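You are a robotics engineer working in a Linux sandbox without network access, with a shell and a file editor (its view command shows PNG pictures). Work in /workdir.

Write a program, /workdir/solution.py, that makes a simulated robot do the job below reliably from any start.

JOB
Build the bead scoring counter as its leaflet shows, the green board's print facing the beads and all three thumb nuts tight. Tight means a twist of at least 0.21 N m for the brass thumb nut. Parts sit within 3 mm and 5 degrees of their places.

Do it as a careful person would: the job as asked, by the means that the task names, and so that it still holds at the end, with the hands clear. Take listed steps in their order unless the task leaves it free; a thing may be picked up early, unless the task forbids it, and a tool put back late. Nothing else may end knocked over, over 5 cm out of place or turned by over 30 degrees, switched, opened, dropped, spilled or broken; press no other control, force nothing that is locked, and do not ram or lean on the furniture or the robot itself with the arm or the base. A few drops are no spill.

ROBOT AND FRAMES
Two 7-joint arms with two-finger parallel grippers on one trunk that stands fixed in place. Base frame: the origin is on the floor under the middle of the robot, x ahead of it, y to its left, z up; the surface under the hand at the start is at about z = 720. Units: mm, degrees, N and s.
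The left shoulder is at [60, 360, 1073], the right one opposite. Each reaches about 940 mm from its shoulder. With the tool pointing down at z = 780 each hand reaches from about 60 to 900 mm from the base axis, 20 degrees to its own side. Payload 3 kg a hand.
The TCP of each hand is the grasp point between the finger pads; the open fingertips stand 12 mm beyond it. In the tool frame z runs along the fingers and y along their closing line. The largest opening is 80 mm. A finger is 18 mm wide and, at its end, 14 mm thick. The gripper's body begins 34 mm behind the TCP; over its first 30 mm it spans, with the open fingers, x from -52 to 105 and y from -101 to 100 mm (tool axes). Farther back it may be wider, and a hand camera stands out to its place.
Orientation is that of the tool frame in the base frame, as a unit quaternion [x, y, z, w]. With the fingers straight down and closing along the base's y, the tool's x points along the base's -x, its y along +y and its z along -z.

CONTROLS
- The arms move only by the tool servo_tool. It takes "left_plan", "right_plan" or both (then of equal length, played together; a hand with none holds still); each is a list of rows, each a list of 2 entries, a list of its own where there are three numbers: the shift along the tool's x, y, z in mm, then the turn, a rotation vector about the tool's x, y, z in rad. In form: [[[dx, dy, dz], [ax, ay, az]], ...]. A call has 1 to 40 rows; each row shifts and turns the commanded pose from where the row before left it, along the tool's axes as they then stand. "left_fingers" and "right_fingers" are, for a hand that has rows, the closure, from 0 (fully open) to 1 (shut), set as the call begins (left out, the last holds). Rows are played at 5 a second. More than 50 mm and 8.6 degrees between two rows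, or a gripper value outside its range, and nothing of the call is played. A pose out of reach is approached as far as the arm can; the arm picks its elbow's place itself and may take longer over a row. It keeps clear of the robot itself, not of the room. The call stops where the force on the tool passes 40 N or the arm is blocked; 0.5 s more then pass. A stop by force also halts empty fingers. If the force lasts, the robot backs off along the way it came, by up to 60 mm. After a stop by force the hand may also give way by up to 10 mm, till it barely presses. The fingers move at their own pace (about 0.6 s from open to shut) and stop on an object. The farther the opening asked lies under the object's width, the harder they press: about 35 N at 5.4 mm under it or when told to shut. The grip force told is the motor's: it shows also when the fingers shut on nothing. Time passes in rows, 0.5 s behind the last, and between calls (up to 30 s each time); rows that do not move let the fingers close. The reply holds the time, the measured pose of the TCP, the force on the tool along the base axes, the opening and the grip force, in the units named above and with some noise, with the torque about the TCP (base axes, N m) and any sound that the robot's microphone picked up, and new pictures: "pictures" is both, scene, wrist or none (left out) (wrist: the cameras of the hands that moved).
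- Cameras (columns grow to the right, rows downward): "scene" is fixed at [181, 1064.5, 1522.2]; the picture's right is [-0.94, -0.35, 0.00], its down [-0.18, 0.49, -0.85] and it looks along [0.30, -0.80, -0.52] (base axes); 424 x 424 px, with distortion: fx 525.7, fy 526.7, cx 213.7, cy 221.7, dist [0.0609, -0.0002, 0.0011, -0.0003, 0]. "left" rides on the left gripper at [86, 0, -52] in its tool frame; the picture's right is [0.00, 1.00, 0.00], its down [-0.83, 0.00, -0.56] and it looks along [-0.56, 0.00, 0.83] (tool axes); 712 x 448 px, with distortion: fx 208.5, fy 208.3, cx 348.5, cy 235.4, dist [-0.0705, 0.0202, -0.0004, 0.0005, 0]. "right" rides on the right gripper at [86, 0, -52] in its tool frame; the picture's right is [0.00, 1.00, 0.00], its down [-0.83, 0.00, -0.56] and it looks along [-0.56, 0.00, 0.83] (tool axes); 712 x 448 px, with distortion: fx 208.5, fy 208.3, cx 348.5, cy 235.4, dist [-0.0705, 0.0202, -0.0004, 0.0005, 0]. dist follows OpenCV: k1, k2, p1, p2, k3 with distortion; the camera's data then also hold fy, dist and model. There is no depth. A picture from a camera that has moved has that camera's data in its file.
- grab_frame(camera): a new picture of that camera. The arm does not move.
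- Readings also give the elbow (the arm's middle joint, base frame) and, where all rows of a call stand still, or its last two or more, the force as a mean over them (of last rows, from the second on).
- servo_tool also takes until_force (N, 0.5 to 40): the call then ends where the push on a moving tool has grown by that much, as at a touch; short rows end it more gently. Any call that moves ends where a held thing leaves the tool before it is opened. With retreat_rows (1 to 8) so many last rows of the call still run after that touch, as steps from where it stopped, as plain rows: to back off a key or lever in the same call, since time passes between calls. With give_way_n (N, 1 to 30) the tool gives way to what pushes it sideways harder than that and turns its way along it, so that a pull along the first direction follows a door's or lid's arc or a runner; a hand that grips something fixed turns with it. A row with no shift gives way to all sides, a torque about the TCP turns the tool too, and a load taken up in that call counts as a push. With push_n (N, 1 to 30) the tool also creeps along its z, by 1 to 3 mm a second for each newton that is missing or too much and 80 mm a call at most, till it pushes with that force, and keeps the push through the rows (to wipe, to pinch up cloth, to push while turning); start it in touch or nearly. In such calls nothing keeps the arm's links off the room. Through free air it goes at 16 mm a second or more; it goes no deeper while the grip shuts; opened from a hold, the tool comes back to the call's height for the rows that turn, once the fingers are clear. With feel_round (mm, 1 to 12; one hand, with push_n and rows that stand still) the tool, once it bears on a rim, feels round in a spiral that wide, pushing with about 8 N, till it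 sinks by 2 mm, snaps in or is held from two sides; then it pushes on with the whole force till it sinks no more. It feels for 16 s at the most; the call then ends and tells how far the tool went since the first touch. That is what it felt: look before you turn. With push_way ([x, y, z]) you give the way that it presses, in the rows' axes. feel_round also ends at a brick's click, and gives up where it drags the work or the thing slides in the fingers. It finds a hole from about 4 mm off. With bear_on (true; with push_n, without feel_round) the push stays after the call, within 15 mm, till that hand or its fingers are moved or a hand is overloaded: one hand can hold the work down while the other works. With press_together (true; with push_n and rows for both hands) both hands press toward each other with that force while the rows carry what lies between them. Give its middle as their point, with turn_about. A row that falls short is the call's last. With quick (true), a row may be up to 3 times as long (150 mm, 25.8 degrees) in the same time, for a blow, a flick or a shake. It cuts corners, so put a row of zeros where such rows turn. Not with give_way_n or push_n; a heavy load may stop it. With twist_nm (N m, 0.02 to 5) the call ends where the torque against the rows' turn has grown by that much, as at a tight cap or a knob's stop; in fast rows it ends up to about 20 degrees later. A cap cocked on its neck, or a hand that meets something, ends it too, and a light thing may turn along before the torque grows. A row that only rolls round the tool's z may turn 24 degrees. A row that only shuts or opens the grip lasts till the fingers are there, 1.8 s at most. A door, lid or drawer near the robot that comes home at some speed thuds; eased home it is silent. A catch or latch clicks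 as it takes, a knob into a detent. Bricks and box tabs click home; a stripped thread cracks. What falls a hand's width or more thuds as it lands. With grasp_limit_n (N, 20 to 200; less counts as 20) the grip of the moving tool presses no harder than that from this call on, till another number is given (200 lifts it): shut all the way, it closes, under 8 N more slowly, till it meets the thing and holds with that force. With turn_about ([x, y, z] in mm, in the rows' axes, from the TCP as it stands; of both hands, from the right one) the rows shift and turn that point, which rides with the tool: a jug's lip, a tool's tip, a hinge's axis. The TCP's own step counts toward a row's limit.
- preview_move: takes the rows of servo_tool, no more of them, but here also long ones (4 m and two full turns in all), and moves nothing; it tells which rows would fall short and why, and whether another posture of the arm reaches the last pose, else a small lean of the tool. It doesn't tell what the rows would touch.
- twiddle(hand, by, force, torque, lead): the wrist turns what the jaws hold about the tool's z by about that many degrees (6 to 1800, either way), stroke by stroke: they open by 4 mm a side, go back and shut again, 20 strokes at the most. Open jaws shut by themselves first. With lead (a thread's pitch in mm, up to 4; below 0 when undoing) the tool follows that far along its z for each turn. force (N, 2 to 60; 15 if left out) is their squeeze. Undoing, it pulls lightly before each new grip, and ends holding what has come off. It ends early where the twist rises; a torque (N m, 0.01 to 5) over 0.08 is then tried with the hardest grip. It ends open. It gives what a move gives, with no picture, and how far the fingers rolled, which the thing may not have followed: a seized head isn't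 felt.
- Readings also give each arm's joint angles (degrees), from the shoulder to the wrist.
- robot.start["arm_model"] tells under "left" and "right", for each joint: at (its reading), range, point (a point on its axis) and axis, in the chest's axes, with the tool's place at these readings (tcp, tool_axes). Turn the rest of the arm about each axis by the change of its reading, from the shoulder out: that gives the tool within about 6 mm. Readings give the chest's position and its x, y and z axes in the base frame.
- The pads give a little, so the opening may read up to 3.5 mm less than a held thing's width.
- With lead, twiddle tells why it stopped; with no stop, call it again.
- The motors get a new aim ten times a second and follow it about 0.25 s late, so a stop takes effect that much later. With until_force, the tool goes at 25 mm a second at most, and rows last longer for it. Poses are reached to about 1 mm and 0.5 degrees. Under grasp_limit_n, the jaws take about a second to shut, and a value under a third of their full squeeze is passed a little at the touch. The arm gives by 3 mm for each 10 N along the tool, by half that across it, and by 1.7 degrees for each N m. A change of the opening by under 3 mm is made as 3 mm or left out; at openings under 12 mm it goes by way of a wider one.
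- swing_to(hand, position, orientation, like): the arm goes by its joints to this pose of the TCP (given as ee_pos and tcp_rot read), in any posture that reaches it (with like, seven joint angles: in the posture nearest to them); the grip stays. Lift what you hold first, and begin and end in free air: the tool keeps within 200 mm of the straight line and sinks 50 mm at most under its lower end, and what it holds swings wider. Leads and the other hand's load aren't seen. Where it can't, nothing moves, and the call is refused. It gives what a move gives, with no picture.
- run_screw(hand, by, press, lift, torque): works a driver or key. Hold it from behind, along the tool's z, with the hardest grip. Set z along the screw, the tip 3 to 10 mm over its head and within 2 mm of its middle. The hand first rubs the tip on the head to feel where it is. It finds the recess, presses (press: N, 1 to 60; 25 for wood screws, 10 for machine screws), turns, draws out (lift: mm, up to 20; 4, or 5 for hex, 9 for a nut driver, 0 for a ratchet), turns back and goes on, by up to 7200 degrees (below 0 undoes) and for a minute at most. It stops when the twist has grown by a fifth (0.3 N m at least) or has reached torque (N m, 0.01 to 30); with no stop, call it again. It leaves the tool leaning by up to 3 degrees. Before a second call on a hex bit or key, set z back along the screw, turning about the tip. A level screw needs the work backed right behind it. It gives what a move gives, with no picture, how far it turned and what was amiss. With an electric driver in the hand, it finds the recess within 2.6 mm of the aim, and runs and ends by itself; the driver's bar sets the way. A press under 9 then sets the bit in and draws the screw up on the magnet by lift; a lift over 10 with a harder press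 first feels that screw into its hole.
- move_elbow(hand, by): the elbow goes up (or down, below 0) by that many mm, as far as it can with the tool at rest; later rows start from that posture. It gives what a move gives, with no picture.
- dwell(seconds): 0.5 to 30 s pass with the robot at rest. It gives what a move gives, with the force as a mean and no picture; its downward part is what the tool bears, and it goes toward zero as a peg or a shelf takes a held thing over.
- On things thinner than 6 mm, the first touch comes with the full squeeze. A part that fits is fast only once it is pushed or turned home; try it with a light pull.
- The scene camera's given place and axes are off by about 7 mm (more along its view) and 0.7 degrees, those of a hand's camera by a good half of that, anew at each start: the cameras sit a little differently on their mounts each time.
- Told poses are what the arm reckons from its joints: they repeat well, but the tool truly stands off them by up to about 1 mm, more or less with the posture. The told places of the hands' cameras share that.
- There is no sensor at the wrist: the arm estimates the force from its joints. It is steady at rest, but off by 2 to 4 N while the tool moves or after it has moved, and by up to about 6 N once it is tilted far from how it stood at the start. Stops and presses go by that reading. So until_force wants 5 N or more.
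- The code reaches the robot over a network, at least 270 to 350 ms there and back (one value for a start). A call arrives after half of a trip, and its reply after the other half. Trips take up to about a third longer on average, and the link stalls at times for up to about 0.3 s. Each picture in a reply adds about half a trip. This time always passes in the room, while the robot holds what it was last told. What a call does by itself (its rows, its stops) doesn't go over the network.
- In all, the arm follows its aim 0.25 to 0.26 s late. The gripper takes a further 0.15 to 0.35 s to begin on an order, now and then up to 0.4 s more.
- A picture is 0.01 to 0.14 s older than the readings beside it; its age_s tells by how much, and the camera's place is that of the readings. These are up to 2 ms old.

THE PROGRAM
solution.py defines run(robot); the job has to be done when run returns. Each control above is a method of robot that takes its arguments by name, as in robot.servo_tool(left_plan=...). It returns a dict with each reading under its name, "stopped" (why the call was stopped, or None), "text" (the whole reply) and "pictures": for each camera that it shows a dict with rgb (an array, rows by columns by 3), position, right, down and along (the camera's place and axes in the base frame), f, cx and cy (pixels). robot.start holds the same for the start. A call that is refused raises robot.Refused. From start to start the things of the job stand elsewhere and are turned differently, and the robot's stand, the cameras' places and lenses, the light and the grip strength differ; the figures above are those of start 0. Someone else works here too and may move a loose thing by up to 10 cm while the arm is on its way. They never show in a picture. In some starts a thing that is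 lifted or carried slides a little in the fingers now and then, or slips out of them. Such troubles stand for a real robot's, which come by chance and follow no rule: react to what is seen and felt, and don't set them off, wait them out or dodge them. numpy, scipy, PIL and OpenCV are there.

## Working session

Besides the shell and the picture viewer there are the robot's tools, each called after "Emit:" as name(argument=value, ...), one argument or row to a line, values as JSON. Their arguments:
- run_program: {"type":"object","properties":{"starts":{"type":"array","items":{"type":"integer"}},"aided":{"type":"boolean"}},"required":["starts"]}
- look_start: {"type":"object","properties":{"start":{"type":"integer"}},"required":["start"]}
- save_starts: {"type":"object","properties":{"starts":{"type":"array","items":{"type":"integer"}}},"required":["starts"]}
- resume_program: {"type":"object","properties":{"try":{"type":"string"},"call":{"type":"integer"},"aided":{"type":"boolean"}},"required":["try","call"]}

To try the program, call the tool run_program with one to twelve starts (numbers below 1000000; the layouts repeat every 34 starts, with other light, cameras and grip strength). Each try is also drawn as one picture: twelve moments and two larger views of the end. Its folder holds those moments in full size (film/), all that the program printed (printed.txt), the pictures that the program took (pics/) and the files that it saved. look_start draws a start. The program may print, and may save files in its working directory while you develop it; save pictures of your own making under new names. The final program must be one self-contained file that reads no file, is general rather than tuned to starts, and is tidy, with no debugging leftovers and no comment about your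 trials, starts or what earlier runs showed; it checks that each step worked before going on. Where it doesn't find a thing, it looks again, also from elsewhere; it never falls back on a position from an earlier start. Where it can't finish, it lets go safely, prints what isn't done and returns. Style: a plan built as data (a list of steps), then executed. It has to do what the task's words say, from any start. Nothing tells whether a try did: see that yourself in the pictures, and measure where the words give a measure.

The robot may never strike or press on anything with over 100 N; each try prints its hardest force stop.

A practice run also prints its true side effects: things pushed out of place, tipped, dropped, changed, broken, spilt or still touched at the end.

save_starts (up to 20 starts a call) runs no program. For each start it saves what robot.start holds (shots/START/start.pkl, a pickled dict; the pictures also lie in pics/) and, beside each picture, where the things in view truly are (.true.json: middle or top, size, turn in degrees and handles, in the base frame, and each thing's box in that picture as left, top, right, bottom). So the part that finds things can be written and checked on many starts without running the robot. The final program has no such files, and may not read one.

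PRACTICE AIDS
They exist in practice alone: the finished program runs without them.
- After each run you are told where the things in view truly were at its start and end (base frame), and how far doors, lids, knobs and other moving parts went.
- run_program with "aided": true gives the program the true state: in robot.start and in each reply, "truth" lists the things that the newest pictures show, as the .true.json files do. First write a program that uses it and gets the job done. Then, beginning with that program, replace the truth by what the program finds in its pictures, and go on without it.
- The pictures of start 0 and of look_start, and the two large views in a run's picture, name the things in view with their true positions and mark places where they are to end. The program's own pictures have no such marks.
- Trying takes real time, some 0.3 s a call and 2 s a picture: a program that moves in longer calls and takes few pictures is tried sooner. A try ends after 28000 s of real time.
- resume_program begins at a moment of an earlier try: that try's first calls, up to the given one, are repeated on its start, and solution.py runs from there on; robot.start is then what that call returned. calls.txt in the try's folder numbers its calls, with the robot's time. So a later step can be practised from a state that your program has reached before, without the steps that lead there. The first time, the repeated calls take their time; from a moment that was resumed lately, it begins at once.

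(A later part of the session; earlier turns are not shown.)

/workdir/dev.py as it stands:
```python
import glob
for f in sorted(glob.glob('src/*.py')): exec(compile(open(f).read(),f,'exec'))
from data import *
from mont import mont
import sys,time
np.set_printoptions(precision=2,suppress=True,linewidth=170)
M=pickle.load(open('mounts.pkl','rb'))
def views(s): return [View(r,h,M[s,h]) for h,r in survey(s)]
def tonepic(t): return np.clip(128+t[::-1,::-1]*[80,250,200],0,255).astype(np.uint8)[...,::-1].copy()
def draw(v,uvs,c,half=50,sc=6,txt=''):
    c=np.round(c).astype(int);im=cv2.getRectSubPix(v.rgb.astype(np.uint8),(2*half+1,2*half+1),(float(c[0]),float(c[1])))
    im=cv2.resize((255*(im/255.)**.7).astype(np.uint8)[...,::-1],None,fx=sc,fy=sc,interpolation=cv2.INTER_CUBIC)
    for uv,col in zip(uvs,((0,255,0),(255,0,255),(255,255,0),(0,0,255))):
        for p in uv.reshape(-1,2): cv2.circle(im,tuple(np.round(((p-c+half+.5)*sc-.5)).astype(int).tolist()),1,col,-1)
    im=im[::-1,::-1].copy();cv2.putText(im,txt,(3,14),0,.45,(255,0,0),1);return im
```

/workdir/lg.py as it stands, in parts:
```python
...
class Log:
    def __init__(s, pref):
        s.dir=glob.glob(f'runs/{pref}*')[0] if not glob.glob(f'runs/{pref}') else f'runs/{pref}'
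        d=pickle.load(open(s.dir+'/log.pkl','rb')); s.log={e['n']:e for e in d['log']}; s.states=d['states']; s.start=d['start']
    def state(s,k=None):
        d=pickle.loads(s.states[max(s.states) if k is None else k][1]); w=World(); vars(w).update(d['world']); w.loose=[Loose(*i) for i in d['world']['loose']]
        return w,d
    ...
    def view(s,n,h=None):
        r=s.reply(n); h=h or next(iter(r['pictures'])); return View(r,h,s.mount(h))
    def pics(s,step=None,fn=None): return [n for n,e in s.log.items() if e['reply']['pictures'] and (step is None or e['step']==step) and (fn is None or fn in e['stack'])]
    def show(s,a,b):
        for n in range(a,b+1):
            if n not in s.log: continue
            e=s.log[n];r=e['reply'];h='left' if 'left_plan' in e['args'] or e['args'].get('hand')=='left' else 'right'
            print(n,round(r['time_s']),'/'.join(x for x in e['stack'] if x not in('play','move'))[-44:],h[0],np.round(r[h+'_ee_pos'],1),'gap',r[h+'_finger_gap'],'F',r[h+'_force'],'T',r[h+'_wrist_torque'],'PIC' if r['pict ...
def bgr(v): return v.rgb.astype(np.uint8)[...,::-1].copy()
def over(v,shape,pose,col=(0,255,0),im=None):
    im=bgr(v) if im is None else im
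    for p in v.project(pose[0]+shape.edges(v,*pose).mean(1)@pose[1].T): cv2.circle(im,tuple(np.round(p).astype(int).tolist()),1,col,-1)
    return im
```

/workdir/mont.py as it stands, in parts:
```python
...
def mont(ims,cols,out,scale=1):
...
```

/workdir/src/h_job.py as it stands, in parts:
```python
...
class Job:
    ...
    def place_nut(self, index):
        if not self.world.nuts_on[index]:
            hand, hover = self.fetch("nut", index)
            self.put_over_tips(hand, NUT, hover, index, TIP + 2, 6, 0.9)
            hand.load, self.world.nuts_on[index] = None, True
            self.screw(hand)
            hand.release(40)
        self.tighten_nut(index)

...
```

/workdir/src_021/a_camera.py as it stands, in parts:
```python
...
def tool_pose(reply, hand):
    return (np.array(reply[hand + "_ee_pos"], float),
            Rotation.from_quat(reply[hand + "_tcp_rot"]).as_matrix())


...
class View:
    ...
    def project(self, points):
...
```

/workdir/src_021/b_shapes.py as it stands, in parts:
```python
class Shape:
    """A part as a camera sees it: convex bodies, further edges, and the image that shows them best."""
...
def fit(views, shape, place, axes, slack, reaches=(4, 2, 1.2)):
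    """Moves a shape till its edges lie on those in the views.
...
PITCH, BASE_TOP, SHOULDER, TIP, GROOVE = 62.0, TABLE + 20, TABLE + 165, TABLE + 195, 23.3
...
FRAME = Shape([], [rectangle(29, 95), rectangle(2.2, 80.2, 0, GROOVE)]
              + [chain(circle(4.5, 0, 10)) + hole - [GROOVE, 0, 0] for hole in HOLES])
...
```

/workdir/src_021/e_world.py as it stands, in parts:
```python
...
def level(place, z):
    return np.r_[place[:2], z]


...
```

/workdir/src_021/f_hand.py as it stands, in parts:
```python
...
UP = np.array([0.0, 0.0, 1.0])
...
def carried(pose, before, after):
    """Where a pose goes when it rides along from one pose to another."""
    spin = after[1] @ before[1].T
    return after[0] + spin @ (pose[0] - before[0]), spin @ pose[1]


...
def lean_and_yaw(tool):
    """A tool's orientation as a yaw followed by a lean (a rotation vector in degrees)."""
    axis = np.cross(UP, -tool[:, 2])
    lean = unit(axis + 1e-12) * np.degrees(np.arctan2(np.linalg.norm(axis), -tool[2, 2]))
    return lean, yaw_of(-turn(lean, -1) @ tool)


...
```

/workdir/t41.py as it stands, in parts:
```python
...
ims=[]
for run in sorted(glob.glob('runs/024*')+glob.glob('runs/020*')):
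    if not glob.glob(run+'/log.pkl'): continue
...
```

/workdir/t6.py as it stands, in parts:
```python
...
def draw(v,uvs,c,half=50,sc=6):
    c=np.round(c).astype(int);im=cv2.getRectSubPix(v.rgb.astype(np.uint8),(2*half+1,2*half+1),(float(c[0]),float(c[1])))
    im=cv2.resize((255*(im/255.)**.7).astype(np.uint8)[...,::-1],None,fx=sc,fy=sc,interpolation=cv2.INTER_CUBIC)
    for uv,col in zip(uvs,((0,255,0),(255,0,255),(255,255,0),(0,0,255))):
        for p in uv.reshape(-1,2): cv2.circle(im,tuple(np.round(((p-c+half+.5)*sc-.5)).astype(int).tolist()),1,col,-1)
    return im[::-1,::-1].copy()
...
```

```bash
cd /workdir && python - <<'EOF'
from lg import *
L=Log('024_start43')
for n in L.pics():
    if n>440: L.show(n,n)
ns=[n for n in L.pics(fn='pick') if n>440]
ims=[]
for n in ns:
    v=L.view(n);im=bgr(v);c=v.project(level(v.tcp,730)[None])[0]
    ims.append(draw(v,[],c,60,3,str(n)))
mont(ims,3,'v/a.png',1)
EOF
```

```text
452 1276 recover/take_stock/look_round/view r [ 499.2 -220.3 1020.4] gap 80.1 F [0.8, -1.3, 0.0] T [0.16, 0.06, 0.01] PIC 
453 1279 recover/take_stock/look_round/view r [ 730.2 -219.9  999.5] gap 80.1 F [-0.1, 0.1, 0.7] T [-0.18, -0.14, -0.05] PIC 
454 1282 recover/take_stock/look_round/view r [689.9 -99.7 989.5] gap 80.1 F [0.1, -0.2, -0.1] T [-0.08, -0.14, 0.0] PIC 
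455 1287 recover/take_stock/look_round/view r [689.9 -99.9 990.1] gap 80.1 F [-0.5, -0.7, 0.1] T [-0.2, -0.17, -0.04] PIC 
456 1290 recover/take_stock/look_round/view r [689.7 -99.7 990. ] gap 80.1 F [-0.8, -0.3, 0.7] T [0.0, -0.18, 0.08] PIC 
457 1295 recover/take_stock/look_round/view r [599.6   0.1 985.1] gap 80.1 F [-1.2, 0.2, 1.7] T [-0.26, -0.37, 0.17] PIC 
458 1298 recover/take_stock/look_round/view r [ 539.6  -29.9 1000.5] gap 80.1 F [-0.6, -0.5, 1.3] T [-0.13, -0.13, -0.01] PIC 
461 1306 recover/take_stock/look_round/view l [ 499.7  219.2 1018.9] gap 79.7 F [-0.6, 0.0, -0.1] T [0.03, -0.06, 0.21] PIC 
462 1309 recover/take_stock/look_round/view l [729.8 219.7 998.3] gap 79.7 F [-0.7, -0.6, 0.3] T [0.13, 0.01, 0.14] PIC 
463 1313 recover/take_stock/look_round/view l [689.7  99.8 988.8] gap 79.7 F [1.7, 0.7, 0.3] T [-0.02, 0.33, 0.14] PIC 
464 1318 recover/take_stock/look_round/view l [690.  100.1 989.1] gap 79.7 F [0.4, -0.6, -0.5] T [0.05, 0.23, 0.13] PIC 
465 1321 recover/take_stock/look_round/view l [689.9 100.5 989.4] gap 79.7 F [-0.8, -0.7, -1.0] T [-0.03, 0.1, 0.3] PIC 
466 1325 recover/take_stock/look_round/view l [599.7  -0.1 984.9] gap 79.7 F [0.3, -0.2, -1.0] T [0.02, 0.36, 0.03] PIC 
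467 1328 recover/take_stock/look_round/view l [539.   29.7 999.9] gap 79.7 F [0.1, -0.5, 1.3] T [0.05, 0.17, 0.14] PIC 
468 1338 place_nut/fetch/pick/view l [ 385.8 -145.8  984.3] gap 43.9 F [0.9, 0.2, -0.6] T [-0.08, 0.23, 0.07] PIC 
470 1343 place_nut/fetch/pick/view l [ 387.4 -147.8  788.7] gap 43.9 F [-0.5, 0.1, 0.9] T [-0.02, 0.15, 0.14] PIC 
482 1364 recover/take_stock/look_round/view l [ 500.   220.3 1020.3] gap 79.7 F [0.3, -0.6, -1.1] T [0.12, 0.29, 0.19] PIC 
483 1367 recover/take_stock/look_round/view l [ 730.   219.7 1000.1] gap 79.7 F [-0.3, 0.5, -0.9] T [0.07, 0.1, 0.2] PIC 
484 1370 recover/take_stock/look_round/view l [690.   99.5 990.6] gap 79.7 F [1.2, 0.3, 0.4] T [0.14, 0.38, 0.14] PIC 
485 1375 recover/take_stock/look_round/view l [689.9  99.8 990.3] gap 79.7 F [1.3, 0.5, -1.1] T [-0.01, 0.27, 0.13] PIC 
486 1378 recover/take_stock/look_round/view l [690.3 100.3 990.3] gap 79.7 F [1.4, 0.3, -0.2] T [0.02, 0.4, 0.16] PIC 
487 1383 recover/take_stock/look_round/view l [599.9   0.4 984.8] gap 79.7 F [0.8, 1.6, -1.1] T [-0.13, 0.12, 0.09] PIC 
488 1386 recover/take_stock/look_round/view l [ 540.    30.3 1000. ] gap 79.7 F [1.2, -0.5, 0.3] T [0.08, 0.19, 0.18] PIC 
491 1395 recover/take_stock/look_round/view r [ 500.3 -219.8 1019.6] gap 80.1 F [0.3, -0.2, -0.5] T [-0.02, -0.17, -0.06] PIC 
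492 1398 recover/take_stock/look_round/view r [ 729.9 -219.9  999.2] gap 80.1 F [-0.8, 0.1, 0.2] T [-0.06, -0.24, 0.23] PIC 
493 1401 recover/take_stock/look_round/view r [690.  -99.8 989.7] gap 80.1 F [0.3, -0.5, 1.1] T [0.05, -0.28, -0.01] PIC 
494 1406 recover/take_stock/look_round/view r [689.8 -99.8 989.6] gap 80.1 F [-1.7, 0.0, 1.0] T [0.01, -0.34, 0.0] PIC 
495 1409 recover/take_stock/look_round/view r [689.9 -99.3 989.7] gap 80.1 F [-0.7, -0.3, -0.2] T [-0.18, -0.1, 0.13] PIC 
496 1414 recover/take_stock/look_round/view r [599.4   0.3 985.6] gap 80.1 F [-1.8, -1.5, 0.7] T [0.14, -0.28, 0.11] PIC 
497 1416 recover/take_stock/look_round/view r [ 539.4  -29.5 1000.6] gap 80.1 F [-0.2, -0.7, 0.3] T [-0.06, -0.17, -0.01] PIC 
498 1426 recover/take_stock/look_round/view r [ 449.1 -330.1 1019.8] gap 80.1 F [0.0, -0.4, 1.7] T [-0.15, -0.07, 0.16] PIC 
499 1429 recover/take_stock/look_round/view r [450.    0.6 989.4] gap 80.1 F [-0.6, -1.0, 0.0] T [0.13, -0.05, 0.17] PIC 
500 1435 recover/take_stock/look_round/view r [ 729.9 -149.8  989.4] gap 80.1 F [-2.4, -0.7, -0.4] T [0.07, -0.33, 0.16] PIC 
501 1438 recover/take_stock/look_round/view r [ 729.6 -330.1  990. ] gap 80.1 F [0.1, 0.1, 1.0] T [-0.1, -0.05, 0.03] PIC 
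504 1448 recover/take_stock/look_round/view l [ 449.5  329.4 1019.9] gap 79.7 F [-0.3, 0.7, 0.4] T [-0.08, 0.07, 0.14] PIC 
505 1451 recover/take_stock/look_round/view l [449.7  -0.4 988.8] gap 79.7 F [-0.9, -0.3, 0.9] T [0.14, -0.11, 0.18] PIC 
506 1457 recover/take_stock/look_round/view l [730.2 149.8 989.5] gap 79.7 F [-0.1, -0.3, -0.6] T [0.0, 0.32, 0.11] PIC 
507 1460 recover/take_stock/look_round/view l [729.8 330.5 989.8] gap 79.7 F [-0.6, -0.2, 0.2] T [0.02, 0.11, 0.2] PIC 
510 1475 place_nut/fetch/pick/view r [ 353.8 -245.9  985.4] gap 44.0 F [-0.2, -0.4, 1.1] T [0.04, -0.13, 0.08] PIC 
512 1480 place_nut/fetch/pick/view r [ 355.7 -246.3  789.5] gap 44.0 F [-2.4, -0.4, -0.2] T [-0.08, -0.33, 0.03] PIC 
521 1494 recover/take_stock/look_round/view r [ 500.5 -220.  1019.4] gap 80.1 F [0.4, -0.5, 0.5] T [-0.02, 0.06, -0.14] PIC 
522 1497 recover/take_stock/look_round/view r [ 730.  -219.6 1000. ] gap 80.1 F [-0.1, -1.1, 0.8] T [0.13, -0.14, 0.08] PIC 
523 1500 recover/take_stock/look_round/view r [690.1 -99.8 990.5] gap 80.1 F [-1.6, -0.7, 1.4] T [0.14, -0.33, 0.03] PIC 
524 1505 recover/take_stock/look_round/view r [ 690.2 -100.2  990.4] gap 80.1 F [-0.9, -0.9, 0.6] T [0.09, -0.09, 0.01] PIC 
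525 1509 recover/take_stock/look_round/view r [ 690.1 -100.2  990.4] gap 80.1 F [-1.1, -1.1, 0.0] T [-0.06, -0.06, 0.09] PIC 
526 1513 recover/take_stock/look_round/view r [600.2   0.2 984.7] gap 80.1 F [-1.7, -1.5, 0.7] T [-0.13, -0.47, 0.07] PIC 
527 1516 recover/take_stock/look_round/view r [ 540.   -29.5 1000.5] gap 80.1 F [-0.2, 0.6, 1.1] T [-0.01, -0.03, -0.09] PIC 
530 1524 recover/take_stock/look_round/view l [ 501.5  220.7 1021.4] gap 79.7 F [-0.2, -1.0, 0.3] T [0.14, 0.13, 0.21] PIC 
531 1527 recover/take_stock/look_round/view l [ 730.6  221.7 1000.7] gap 79.7 F [-0.8, 0.9, -0.2] T [0.08, 0.13, 0.1] PIC 
532 1531 recover/take_stock/look_round/view l [691.3 101.1 991.3] gap 79.7 F [-0.2, 1.4, 0.3] T [0.07, 0.24, 0.14] PIC 
533 1536 recover/take_stock/look_round/view l [691.7 101.3 991.5] gap 79.7 F [0.4, -0.9, 0.3] T [0.14, 0.18, 0.18] PIC 
534 1539 recover/take_stock/look_round/view l [691.7 101.3 991.8] gap 79.7 F [-0.2, -0.1, 0.0] T [-0.11, 0.19, 0.13] PIC 
535 1543 recover/take_stock/look_round/view l [601.6   0.9 987. ] gap 79.7 F [1.4, 1.3, 0.0] T [0.01, 0.24, 0.16] PIC 
536 1546 recover/take_stock/look_round/view l [ 541.2   30.4 1001.4] gap 79.7 F [1.7, -0.6, 0.3] T [0.14, 0.35, 0.06] PIC 
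537 1555 recover/take_stock/look_round/view l [ 450.4  330.5 1019.9] gap 79.7 F [0.2, -0.3, -1.1] T [0.12, 0.24, 0.19] PIC 
538 1559 recover/take_stock/look_round/view l [450.9   0.2 991. ] gap 79.7 F [0.7, -0.5, 0.4] T [0.05, 0.23, 0.06] PIC 
539 1565 recover/take_stock/look_round/view l [730.5 149.8 990.1] gap 79.7 F [0.3, -0.7, -1.4] T [0.13, 0.21, 0.09] PIC 
540 1567 recover/take_stock/look_round/view l [730.3 330.6 990.4] gap 79.7 F [0.5, -0.2, 0.4] T [0.12, 0.17, 0.1] PIC 
543 1577 recover/take_stock/look_round/view r [ 450.5 -330.2 1019.9] gap 80.1 F [-0.2, -0.4, 0.1] T [-0.09, -0.25, 0.14] PIC 
544 1580 recover/take_stock/look_round/view r [451.8  -0.1 989.7] gap 80.1 F [0.2, 0.2, 1.1] T [-0.15, 0.03, 0.06] PIC 
545 1586 recover/take_stock/look_round/view r [ 730.5 -151.1  989.8] gap 80.1 F [-0.9, -0.8, 0.4] T [-0.02, -0.28, 0.09] PIC 
546 1589 recover/take_stock/look_round/view r [ 730.2 -331.1  989.2] gap 80.1 F [-0.8, -1.2, 0.4] T [0.02, -0.3, 0.12] PIC 
547 1599 place_nut/fetch/pick/view r [ 356.  -246.8  984.4] gap 44.0 F [-1.0, -0.2, 1.0] T [-0.16, -0.3, 0.06] PIC 
549 1604 place_nut/fetch/pick/view r [ 354.8 -245.1  788.8] gap 44.0 F [-1.6, -0.1, 0.5] T [-0.19, -0.27, 0.18] PIC 
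```

View /workdir/v/a.png

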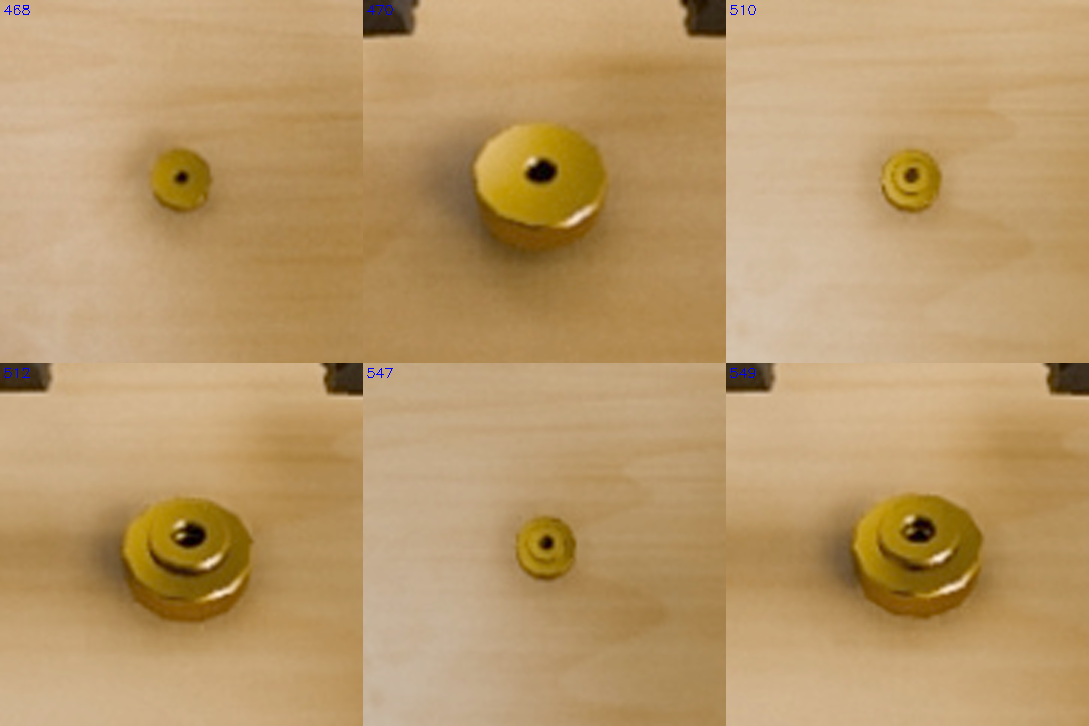

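```bash
cd /workdir && python - <<'EOF'
from lg import *
for run in sorted(glob.glob('runs/024*')+glob.glob('runs/020*')+glob.glob('runs/01[789]*')):
    if not glob.glob(run+'/log.pkl'): continue
    try: L=Log(run[5:])
    except Exception as e: continue
    grips=[n for n,e in L.log.items() if e['stack'][-3:-2]==['grip'] and 'tighten_nut' not in e['stack']]
    out=[]
    for n,e in L.log.items():
        if 'left the tool' in (e['reply']['stopped'] or ''):
            h='left' if 'left_plan' in e['args'] else 'right'
            g=max(k for k in grips if k<n);nx=[k for k in grips if k>n]
            h2=nx and ('left' if 'left_plan' in L.log[nx[0]]['args'] else 'right')
            out.append((grips.index(g),e['step'],L.log[g]['reply'][h+'_ee_pos'],e['reply'][h+'_ee_pos'],round(e['reply']['time_s']-L.log[g]['reply']['time_s'],1),nx and L.log[nx[0]]['reply'][h2+'_ee_pos']))
    print(run,len(grips))
    for o in out: print('    ',o)
EOF
```

```text
runs/017_start3 0
runs/019_start12 6
runs/019_start16 4
runs/019_start19 5
runs/019_start2 5
runs/019_start27 6
runs/019_start3 1
runs/019_start30 5
runs/019_start7 4
runs/020_start1 20
runs/020_start16 19
runs/020_start19 25
runs/020_start3 22
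     (3, 5, [682.2, -196.9, 736.0], [681.6, -197.5, 864.4], 1.8, [676.5, -127.0, 736.8])
runs/020_start5 22
runs/020_start6 21
runs/020_start7 23
runs/020_start8 21
runs/024_start34 24
runs/024_start36 5
runs/024_start38 22
     (18, 21, [525.8, -107.6, 735.7], [485.4, -11.3, 984.9], 3.7, [491.1, -29.4, 733.2])
     (20, 22, [679.4, -35.4, 736.7], [480.8, 0.3, 936.0], 8.9, [480.8, 2.2, 733.7])
runs/024_start43 23
     (21, 22, [752.2, -69.0, 735.3], [538.6, -14.6, 985.2], 5.9, [387.3, -148.7, 733.8])
     (22, 22, [387.3, -148.7, 733.8], [387.2, -147.9, 953.0], 2.1, [])
runs/024_start44 0
runs/024_start45 22
     (0, 2, [504.2, 140.3, 734.4], [503.6, 139.8, 933.8], 2.1, [651.7, 175.9, 734.8])
runs/024_start50 26
runs/024_start58 25
```

```bash
cd /workdir && python - <<'EOF'
from lg import *
L=Log('024_start34')
a,b=L.states[1][0],L.states[2][0]
for n in range(a+1,b+1):
    if any(s in L.log[n]['stack'] for s in ('take_frame','return_frame','recover')): L.show(n,n)
EOF
```

```text
30 142 lear_awkward/bring_into_open/take_frame/view l [651.1  12.7 934.2] gap 30.0 F [-1.3, -0.9, -1.0] T [0.21, -0.06, 0.03] PIC 
31 145 r_awkward/bring_into_open/take_frame/descend l [650.3  12.7 884.6] gap 30.0 F [-1.4, -1.4, 0.0] T [0.15, -0.08, -0.01]  
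32 147 lear_awkward/bring_into_open/take_frame/grip l [650.2  11.9 885.2] gap 9.0 F [-1.5, -2.8, 0.6] T [0.18, -0.06, 0.0]  
33 150 clear_awkward/bring_into_open/take_frame l [650.5  12.9 904.9] gap 9.0 F [-1.0, -0.4, -4.7] T [-0.11, -0.14, 0.06]  
34 158 clear_awkward/bring_into_open/take_frame l [ 380.3  519.4 1019.4] gap 9.0 F [-0.6, -1.5, -4.3] T [0.2, -0.01, -0.18]  
44 194 wkward/bring_into_open/return_frame/use/park r [ 380.3 -519.9 1019.5] gap 44.5 F [-0.9, 0.4, 0.4] T [-0.1, -0.07, 0.08]  
45 200 clear_awkward/bring_into_open/return_frame l [651.5  12.8 983.2] gap 9.0 F [-0.1, -0.9, -4.1] T [0.03, -0.06, -0.05]  
46 203 ar_awkward/bring_into_open/return_frame/view l [650.5  12.3 909. ] gap 9.0 F [-0.3, -1.7, -4.5] T [0.15, 0.07, 0.05] PIC 
47 206 awkward/bring_into_open/return_frame/ease_in l [660.4  13.6 906. ] gap 9.0 F [-0.7, -1.0, -4.2] T [0.21, -0.09, -0.06]  
48 208 awkward/bring_into_open/return_frame/ease_in l [660.9  13.2 898. ] gap 9.0 F [-0.7, -0.4, -3.3] T [0.03, -0.16, -0.04]  
49 210 awkward/bring_into_open/return_frame/ease_in l [666.2  15.6 899.7] gap 8.6 F [-2.3, -3.9, 2.2] T [0.14, -0.07, 0.03]  stopped in row 5 (left hand): the force on the too
50 212 recover/withdraw l [666.2  16.3 900. ] gap 8.6 F [-2.1, -3.5, 1.0] T [0.12, -0.09, 0.0]  
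51 214 recover/withdraw l [666.6  17.1 928. ] gap 8.6 F [-0.9, -1.6, -3.5] T [0.2, -0.15, -0.06]  
52 216 recover/withdraw l [666.5  16.6 984.5] gap 8.6 F [-1.3, -1.8, -5.3] T [0.36, -0.05, -0.24]  
53 217 recover/withdraw r [ 380.4 -519.9 1018.9] gap 44.5 F [-0.7, 0.1, -0.1] T [-0.02, -0.03, 0.04]  
54 218 recover/withdraw r [ 380.4 -519.9 1018.9] gap 44.5 F [-0.7, 0.2, 0.0] T [-0.03, -0.02, 0.05]  
55 219 recover/withdraw r [ 380.4 -519.9 1018.9] gap 44.5 F [-0.8, 0.2, -0.1] T [-0.03, -0.03, 0.05]  
56 220 recover/withdraw r [ 380.4 -519.9 1018.9] gap 44.5 F [-0.8, 0.2, 0.0] T [-0.03, -0.04, 0.04]  
57 225 clear_awkward/bring_into_open/return_frame l [650.2  13.1 984. ] gap 8.6 F [-1.1, -1.1, -4.3] T [0.08, -0.16, -0.05]  
58 228 ar_awkward/bring_into_open/return_frame/view l [650.2  12.7 909.8] gap 8.6 F [-0.9, -1.1, -3.0] T [0.08, -0.14, 0.15] PIC 
59 231 awkward/bring_into_open/return_frame/ease_in l [660.6  13.6 909.4] gap 8.6 F [-3.9, 0.2, 2.8] T [0.06, -0.27, -0.05]  
60 233 awkward/bring_into_open/return_frame/ease_in l [660.8  13.4 905.2] gap 8.6 F [-3.9, 0.2, 9.5] T [0.12, -0.1, 0.13]  
61 235 awkward/bring_into_open/return_frame/ease_in l [665.3  16.  904.8] gap 8.6 F [-3.9, -3.9, 10.2] T [0.06, -0.29, -0.05]  
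62 238 awkward/bring_into_open/return_frame/ease_in l [656.8  14.2 903.6] gap 8.6 F [-1.6, -0.4, -1.6] T [-0.01, 0.01, 0.04]  stopped in row 10 (left hand): the force on the to
63 240 awkward/bring_into_open/return_frame/ease_in l [656.7  14.3 903.6] gap 8.6 F [-1.6, -0.6, -2.8] T [0.12, -0.14, 0.08]  stopped in row 6 (left hand): the force on the too
64 241 clear_awkward/bring_into_open/return_frame l [656.9  14.4 909.3] gap 8.6 F [-0.8, -0.9, -3.7] T [-0.02, -0.04, -0.22]  
65 242 ar_awkward/bring_into_open/return_frame/view l [651.3  11.6 910. ] gap 8.6 F [-1.4, -1.1, -3.2] T [-0.01, -0.04, 0.14] PIC 
66 245 awkward/bring_into_open/return_frame/ease_in l [661.6  12.9 908.3] gap 8.6 F [-3.1, -2.2, -3.4] T [0.11, -0.35, 0.05]  
67 247 awkward/bring_into_open/return_frame/ease_in l [662.4  12.4 904.7] gap 8.6 F [-3.8, -0.5, 3.2] T [0.2, -0.17, -0.04]  
68 249 awkward/bring_into_open/return_frame/ease_in l [667.3  16.8 904.7] gap 8.6 F [-4.4, -3.0, 5.0] T [0.19, -0.16, 0.05]  
69 252 awkward/bring_into_open/return_frame/ease_in l [654.2  13.8 903.7] gap 8.6 F [-1.7, -1.1, 9.6] T [0.24, -0.15, 0.15]  
70 254 awkward/bring_into_open/return_frame/ease_in l [654.4  14.2 903.7] gap 8.6 F [-1.5, -3.3, -2.3] T [0.3, -0.12, 0.02]  stopped in row 5 (left hand): the force on the too
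71 256 clear_awkward/bring_into_open/return_frame l [654.6  13.5 909.3] gap 8.6 F [-1.5, -2.3, -4.9] T [0.26, 0.03, 0.0]  
72 257 ar_awkward/bring_into_open/return_frame/view l [649.8  11.3 910. ] gap 8.6 F [-1.6, -0.9, -4.2] T [0.17, -0.21, 0.04] PIC 
73 260 awkward/bring_into_open/return_frame/ease_in l [659.4  13.1 911.5] gap 8.6 F [-2.3, 0.6, -3.0] T [-0.14, -0.22, -0.05]  
74 262 awkward/bring_into_open/return_frame/ease_in l [659.6  12.8 904.6] gap 8.6 F [-1.6, -0.4, -1.4] T [0.11, -0.26, 0.22]  
75 264 awkward/bring_into_open/return_frame/ease_in l [665.   17.6 904.6] gap 8.6 F [-2.0, -0.8, -2.3] T [0.14, -0.04, -0.06]  
76 268 awkward/bring_into_open/return_frame/ease_in l [651.5  14.  903.9] gap 8.6 F [-0.3, -0.8, 5.4] T [0.11, 0.06, -0.07]  
77 270 awkward/bring_into_open/return_frame/ease_in l [651.9  14.7 903.6] gap 8.6 F [-1.6, -0.7, -2.0] T [0.21, -0.06, -0.06]  stopped in row 6 (left hand): the force on the too
78 271 clear_awkward/bring_into_open/return_frame l [651.8  14.6 910.1] gap 8.6 F [-1.8, -0.8, -5.0] T [0.07, -0.14, -0.01]  
79 272 ar_awkward/bring_into_open/return_frame/view l [649.6  11.1 910.4] gap 8.6 F [-1.7, -1.3, -4.6] T [0.13, -0.16, 0.06] PIC 
80 277 awkward/bring_into_open/return_frame/ease_in l [661.2  13.7 912.8] gap 8.6 F [-2.0, -2.2, -3.9] T [0.29, -0.24, -0.16]  
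81 279 awkward/bring_into_open/return_frame/ease_in l [661.5  13.4 905.6] gap 8.6 F [-2.2, -1.4, -1.5] T [0.21, -0.3, -0.03]  
82 281 awkward/bring_into_open/return_frame/ease_in l [665.9  18.7 905.1] gap 8.6 F [-1.9, -2.5, -1.4] T [0.14, -0.13, 0.12]  
83 284 awkward/bring_into_open/return_frame/ease_in l [651.9  14.  904. ] gap 8.6 F [-0.5, -1.7, 3.6] T [0.25, 0.0, 0.0]  
84 286 awkward/bring_into_open/return_frame/ease_in l [652.6  14.1 903.5] gap 8.6 F [-0.6, -2.3, -1.8] T [0.2, 0.06, 0.01]  stopped in row 6 (left hand): the force on the too
85 287 clear_awkward/bring_into_open/return_frame l [651.6  14.2 910. ] gap 8.6 F [-0.9, -2.3, -4.5] T [0.3, -0.17, -0.11]  
86 289 ar_awkward/bring_into_open/return_frame/view l [649.7  12.2 909.7] gap 8.6 F [-1.2, -2.9, -2.6] T [0.35, -0.15, 0.13] PIC 
87 294 awkward/bring_into_open/return_frame/ease_in l [660.3  12.3 912.9] gap 8.6 F [-1.9, -2.1, -3.6] T [0.26, -0.26, -0.05]  
88 296 awkward/bring_into_open/return_frame/ease_in l [659.9  12.6 905.1] gap 8.6 F [-2.1, -1.9, -2.4] T [0.32, -0.13, 0.08]  
89 298 awkward/bring_into_open/return_frame/ease_in l [665.1  17.3 905.5] gap 8.6 F [-2.6, -2.1, -2.6] T [0.22, -0.25, 0.05]  
90 301 awkward/bring_into_open/return_frame/ease_in l [650.9  13.2 903.8] gap 8.6 F [-1.4, -1.2, 2.3] T [0.13, -0.17, -0.07]  
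91 303 awkward/bring_into_open/return_frame/ease_in l [652.1  13.7 903.7] gap 8.6 F [-1.6, -1.5, -1.0] T [0.23, -0.12, -0.11]  stopped in row 5 (left hand): the force on the too
92 304 clear_awkward/bring_into_open/return_frame l [651.1  13.3 909.4] gap 8.6 F [-1.9, -2.1, -3.3] T [0.12, -0.21, -0.05]  
93 306 ar_awkward/bring_into_open/return_frame/view l [649.9  11.6 910.2] gap 8.6 F [-1.9, 0.0, -3.7] T [-0.13, -0.07, 0.05] PIC 
94 311 awkward/bring_into_open/return_frame/ease_in l [660.2  13.9 912.9] gap 8.6 F [-1.2, -2.6, -2.6] T [0.37, -0.34, 0.02]  
95 313 awkward/bring_into_open/return_frame/ease_in l [660.2  13.9 905.5] gap 8.6 F [-1.2, -3.6, -1.4] T [0.33, -0.09, -0.04]  
96 314 awkward/bring_into_open/return_frame/ease_in l [665.2  19.3 904.9] gap 8.6 F [-2.3, -3.9, -1.3] T [0.46, -0.19, -0.12]  
97 318 awkward/bring_into_open/return_frame/ease_in l [651.4  14.7 903.9] gap 8.6 F [-1.5, -1.9, 2.9] T [0.45, -0.06, -0.08]  
98 319 awkward/bring_into_open/return_frame/ease_in l [651.4  14.6 903.5] gap 8.6 F [-1.1, -2.3, -3.0] T [0.33, -0.11, -0.09]  stopped in row 5 (left hand): the force on the too
99 321 clear_awkward/bring_into_open/return_frame l [651.1  14.7 910. ] gap 8.6 F [-1.5, -1.6, -5.6] T [0.17, -0.32, -0.05]  
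100 322 ar_awkward/bring_into_open/return_frame/view l [650.1  11.7 910.5] gap 8.6 F [-1.9, -0.9, -3.7] T [0.02, -0.04, -0.2] PIC 
101 327 awkward/bring_into_open/return_frame/ease_in l [661.2  12.9 913. ] gap 8.6 F [-1.9, -1.9, -4.6] T [0.18, 0.09, -0.12]  
102 329 awkward/bring_into_open/return_frame/ease_in l [661.6  12.5 905.6] gap 8.6 F [-1.1, -3.0, -2.2] T [0.34, -0.04, 0.06]  
103 331 awkward/bring_into_open/return_frame/ease_in l [666.3  17.3 905.7] gap 8.6 F [-2.1, -2.9, -2.7] T [0.24, -0.25, -0.02]  
104 334 awkward/bring_into_open/return_frame/ease_in l [652.   12.7 904. ] gap 8.6 F [0.4, -2.7, 4.0] T [0.47, 0.04, 0.07]  
105 336 awkward/bring_into_open/return_frame/ease_in l [652.4  11.9 903.1] gap 8.6 F [-0.4, -4.2, -0.9] T [0.5, 0.0, -0.02]  stopped in row 6 (left hand): the force on the too
106 338 clear_awkward/bring_into_open/return_frame l [651.7  12.7 910. ] gap 8.6 F [-0.6, -3.4, -3.6] T [0.27, -0.01, -0.13]  
107 339 recover/withdraw l [651.9  12.7 910.1] gap 8.6 F [-0.6, -3.4, -3.6] T [0.28, 0.0, -0.13]  
108 341 recover/withdraw l [651.9  13.2 940.2] gap 8.6 F [-0.3, -1.2, -2.6] T [0.09, -0.12, -0.1]  
109 343 recover/withdraw l [651.4  13.7 985.2] gap 8.6 F [-0.7, -2.3, -4.2] T [0.21, -0.02, 0.03]  
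110 344 recover/withdraw r [ 380.4 -520.  1018.9] gap 44.5 F [-0.5, -0.4, -0.4] T [-0.05, -0.11, 0.18]  
111 345 recover/withdraw r [ 380.4 -520.  1018.9] gap 44.5 F [-0.5, -0.5, -0.4] T [-0.05, -0.1, 0.17]  
112 346 recover/withdraw r [ 380.4 -520.  1018.9] gap 44.5 F [-0.5, -0.5, -0.4] T [-0.04, -0.11, 0.17]  
113 348 recover/withdraw r [ 380.4 -520.  1018.9] gap 44.5 F [-0.4, -0.4, -0.4] T [-0.06, -0.09, 0.17]  
114 352 clear_awkward/bring_into_open/return_frame l [649.8  12.6 985.1] gap 8.6 F [-0.1, -0.8, -4.2] T [0.21, 0.0, -0.07]  
115 355 ar_awkward/bring_into_open/return_frame/view l [649.3  12.8 910. ] gap 8.6 F [-1.0, 0.2, -3.5] T [-0.05, -0.13, 0.13] PIC 
116 360 awkward/bring_into_open/return_frame/ease_in l [660.3  13.8 912.6] gap 8.6 F [-1.7, -1.6, -3.5] T [0.17, -0.27, -0.06]  
117 362 awkward/bring_into_open/return_frame/ease_in l [660.4  13.6 905.6] gap 8.6 F [-0.8, -2.0, -1.9] T [0.22, -0.16, 0.15]  
118 364 awkward/bring_into_open/return_frame/ease_in l [664.7  18.5 905.4] gap 8.6 F [-0.8, -1.8, -2.3] T [0.18, -0.05, 0.06]  
119 367 awkward/bring_into_open/return_frame/ease_in l [651.4  13.9 903.9] gap 8.6 F [1.5, -0.8, 4.5] T [0.38, 0.13, -0.01]  
120 369 awkward/bring_into_open/return_frame/ease_in l [651.7  13.9 903.6] gap 8.6 F [0.3, -2.0, -2.0] T [0.2, -0.06, 0.02]  stopped in row 6 (left hand): the force on the too
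121 370 clear_awkward/bring_into_open/return_frame l [651.5  14.1 909.7] gap 8.6 F [0.0, -2.3, -3.9] T [0.11, -0.03, -0.17]  
122 372 ar_awkward/bring_into_open/return_frame/view l [650.1  12.  910.1] gap 8.6 F [-0.2, -1.4, -3.5] T [0.08, 0.06, 0.03] PIC 
123 377 awkward/bring_into_open/return_frame/ease_in l [660.5  13.9 913. ] gap 8.6 F [-1.8, -2.0, -3.5] T [0.22, -0.2, 0.01]  
124 379 awkward/bring_into_open/return_frame/ease_in l [660.8  13.5 906. ] gap 8.6 F [-1.2, -1.9, -2.3] T [0.13, -0.09, 0.08]  
125 381 awkward/bring_into_open/return_frame/ease_in l [665.8  18.  905.8] gap 8.6 F [-1.5, -1.4, -2.5] T [0.22, -0.2, -0.14]  
126 384 awkward/bring_into_open/return_frame/ease_in l [652.1  13.1 903.6] gap 8.6 F [-0.8, 0.6, 1.5] T [0.25, -0.21, -0.17]  
127 386 awkward/bring_into_open/return_frame/ease_in l [652.4  13.2 903.5] gap 8.6 F [-0.5, -0.9, -2.7] T [0.19, 0.01, -0.1]  stopped in row 6 (left hand): the force on the too
128 387 clear_awkward/bring_into_open/return_frame l [652.5  13.9 910.3] gap 8.6 F [-1.2, -0.5, -5.1] T [0.0, 0.0, -0.08]  
129 389 ar_awkward/bring_into_open/return_frame/view l [650.4  12.2 910.2] gap 8.6 F [-1.1, -0.6, -3.6] T [0.05, -0.13, -0.03] PIC 
130 393 awkward/bring_into_open/return_frame/ease_in l [659.4  13.8 912.9] gap 8.6 F [0.1, -1.4, -5.1] T [-0.05, 0.07, 0.01]  
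131 396 awkward/bring_into_open/return_frame/ease_in l [659.4  13.7 904.9] gap 8.6 F [-0.6, -0.6, -3.8] T [0.0, -0.02, 0.09]  
132 397 awkward/bring_into_open/return_frame/ease_in l [664.7  18.5 905.2] gap 8.6 F [-1.5, -2.2, -3.9] T [0.18, -0.24, 0.06]  
133 400 awkward/bring_into_open/return_frame/ease_in l [650.2  13.3 901.3] gap 8.6 F [-1.3, -1.4, -2.6] T [0.17, -0.08, 0.0]  
134 403 awkward/bring_into_open/return_frame/ease_in l [649.2  11.8 892. ] gap 8.6 F [-0.1, -1.8, 3.0] T [0.17, -0.11, 0.03]  
135 406 awkward/bring_into_open/return_frame/release l [648.7  11.8 892.1] gap 29.6 F [-1.0, -1.8, 1.6] T [0.14, -0.05, 0.05]  
136 408 ar_awkward/bring_into_open/return_frame/view l [648.6  12.1 934.7] gap 29.6 F [-2.7, -0.7, -0.1] T [0.06, -0.16, -0.08] PIC 
```

```bash
cd /workdir && cat > t42.py <<'EOF'
from lg import *
import types
for run in sorted(glob.glob('runs/024*')+glob.glob('runs/020*')):
    if not glob.glob(run+'/log.pkl'): continue
    L=Log(run[5:]);ns=L.pics(fn='return_frame')
    if not ns: continue
    g=[n for n,e in L.log.items() if 'take_frame' in e['stack'] and 'grip' in e['stack']][0]
    w=L.state(1)[0];h=L.view(ns[0]).hand;tp=tool_pose(L.log[g]['reply'],h)
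    print(run,g,ns,tp[0],lean_and_yaw(tp[1]))
    ims=[]
    for n in ns[:3]:
        v=L.view(n);ex=carried(w.base,tp,(v.tcp,v.tool))
        drop = np.array([0, 0, SHOULDER - BASE_TOP])
        for dz,sl in ((0,1.5),(0,8),(-7,8)):
            p,a,s=fit([v], Shape([], [line - drop for line in FRAME.lines]), ex[0] + ex[1] @ drop+dz*UP, ex[1], [0.4, 0.4, sl, 2, 2, 2], (8, 4, 2, 1.2))
            print('   ',n,dz,sl,p-ex[0]-ex[1]@drop,np.degrees(Rotation.from_matrix(ex[1].T@a).as_rotvec()),round(s,2))
        ims.append(over(v,FRAME,ex))
    if run.endswith('34'): mont(ims[:2],1,'v/a.png',1.6)
EOF
python t42.py
```

```text
runs/020_start16 21 [46, 53] [699.4 -38.2 885.4] (array([ 0.  , -0.11,  0.  ]), np.float64(-5.723848376218852e-11))
    46 0 1.5 [ 0.02 -0.03  0.59] [-0.01  0.11  0.11] 0.75
    46 0 8 [ 0.02 -0.03  0.64] [-0.01  0.12  0.1 ] 0.75
    46 -7 8 [ 0.02 -0.04  0.62] [-0.01  0.12  0.1 ] 0.75
    53 0 1.5 [-0.03  0.04 -0.71] [1.43 2.35 1.02] 0.28
    53 0 8 [  0.02   0.05 -11.19] [-0.17  0.42  0.25] 0.31
    53 -7 8 [ -0.14   0.03 -10.99] [-0.16  3.32  0.24] 0.3
runs/020_start19 21 [46, 53] [ 649.8 -136.6  887. ] (array([-0.11, -0.34,  0.  ]), np.float64(0.11459152077182028))
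    46 0 1.5 [0.03 0.07 0.06] [ 0.03 -0.04  0.13] 0.82
    46 0 8 [0.03 0.07 0.06] [ 0.03 -0.04  0.13] 0.82
    46 -7 8 [-0.01  0.05  0.02] [ 0.04 -0.06  0.13] 0.82
    53 0 1.5 [-0.02  0.02 -0.36] [0.97 1.98 0.35] 0.24
    53 0 8 [  0.02   0.07 -11.58] [-0.65  0.04 -0.33] 0.27
    53 -7 8 [ -0.08   0.05 -11.65] [-0.64  3.11 -0.02] 0.34
runs/020_start7 22 [46, 53] [698.5  11.9 887.9] (array([0.12, 0.23, 0.  ]), np.float64(-0.2291828125329246))
    46 0 1.5 [ 0.11  0.03 -0.66] [ 0.02 -0.45  0.34] 0.76
    46 0 8 [ 0.11  0.03 -0.75] [ 0.02 -0.47  0.34] 0.76
    46 -7 8 [ 0.09  0.02 -0.78] [ 0.03 -0.48  0.34] 0.76
    53 0 1.5 [-0.14  0.   -0.06] [-1.08  4.34  0.26] 0.33
    53 0 8 [-0.19 -0.03 -7.75] [-0.04  2.73  0.47] 0.32
    53 -7 8 [-0.06  0.   -9.88] [-0.02  3.52  0.56] 0.36
runs/024_start34 32 [46, 58, 65, 72, 79, 86, 93, 100, 115, 122, 129, 136] [650.2  11.9 885.2] (array([0.  , 0.23, 0.  ]), np.float64(-0.11459152088641149))
    46 0 1.5 [-0.01 -0.05 -0.75] [-0.1  -0.31 -0.06] 0.8
    46 0 8 [-0.01 -0.05 -0.82] [-0.1  -0.33 -0.05] 0.8
    46 -7 8 [-0.01 -0.04 -0.85] [-0.1  -0.33 -0.06] 0.8
    58 0 1.5 [-0.    0.03 -0.76] [-1.37  1.24  0.6 ] 0.39
    58 0 8 [-0.03  0.   -1.43] [-1.37  1.26  1.56] 0.43
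    58 -7 8 [  0.15  -0.02 -11.65] [-0.   -0.72  2.29] 0.8
    65 0 1.5 [ 0.04  0.06 -0.63] [-1.24  0.76  2.71] 0.49
    65 0 8 [ 0.1   0.02 -6.77] [-0.41 -0.44  3.38] 0.83
    65 -7 8 [ 0.1  -0.02 -6.8 ] [-0.4  -0.44  3.38] 0.83
runs/024_start43 21 [36, 43] [648.2 -87.3 887.4] (array([ 0.23, -0.23,  0.  ]), np.float64(0.11459152077193466))
    36 0 1.5 [-0.04 -0.07  0.55] [-0.09 -0.    0.04] 0.81
    36 0 8 [-0.04 -0.07  0.61] [-0.09  0.01  0.04] 0.81
    36 -7 8 [-0.06 -0.1   0.59] [-0.08 -0.01  0.04] 0.81
    43 0 1.5 [-0.04  0.02 -0.6 ] [0.99 2.17 0.83] 0.25
    43 0 8 [-0.04  0.02 -8.82] [-0.18  0.66  0.36] 0.3
    43 -7 8 [-0.11  0.   -8.88] [-0.17  3.72  0.05] 0.35
runs/024_start50 21 [53, 60, 113, 120, 181, 188] [702.  -37.7 888.6] (array([-0.11, -0.11,  0.  ]), np.float64(-0.1145915208862971))
    53 0 1.5 [ 0.07 -0.03 -0.68] [-0.13 -0.44  0.09] 0.77
    53 0 8 [ 0.07 -0.03 -0.75] [-0.13 -0.45  0.09] 0.77
    53 -7 8 [ 0.09 -0.   -0.77] [-0.14 -0.45  0.09] 0.77
    60 0 1.5 [-0.06  0.03  0.1 ] [1.28 4.08 0.38] 0.33
    60 0 8 [-0.17  0.03 -9.7 ] [-0.26  2.26  0.03] 0.37
    60 -7 8 [ -0.08   0.02 -10.61] [-0.18  2.83  1.42] 0.33
    113 0 1.5 [-0.08 -0.01  2.43] [-0.21  0.73 -0.46] 0.38
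    113 0 8 [-0.1  -0.02  3.1 ] [-0.24  0.74 -0.3 ] 0.4
    113 -7 8 [-0.08 -0.08  3.  ] [-0.21  0.74 -0.32] 0.4
runs/024_start58 33 [56, 63, 120, 127, 264, 271] [650. -38. 886.] (array([ 0.11, -0.23,  0.  ]), np.float64(0.11459152077187738))
    56 0 1.5 [ 0.06 -0.02 -0.48] [-0.02 -0.29  0.02] 0.82
    56 0 8 [ 0.06 -0.02 -0.53] [-0.02 -0.3   0.02] 0.83
    56 -7 8 [ 0.06 -0.02 -0.54] [-0.02 -0.3   0.01] 0.82
    63 0 1.5 [-0.04 -0.01 -0.58] [-1.54  2.11 -0.81] 0.22
    63 0 8 [ -0.08   0.03 -11.82] [-0.14  0.05  0.08] 0.24
    63 -7 8 [ -0.11   0.02 -11.66] [-0.15  3.45  0.83] 0.32
    120 0 1.5 [ 0.08 -0.03 -1.06] [-0.26 -0.94  0.36] 0.74
    120 0 8 [ 0.08 -0.03 -1.21] [-0.27 -0.97  0.36] 0.74
    120 -7 8 [ 0.11 -0.03 -1.25] [-0.27 -0.96  0.36] 0.74
```

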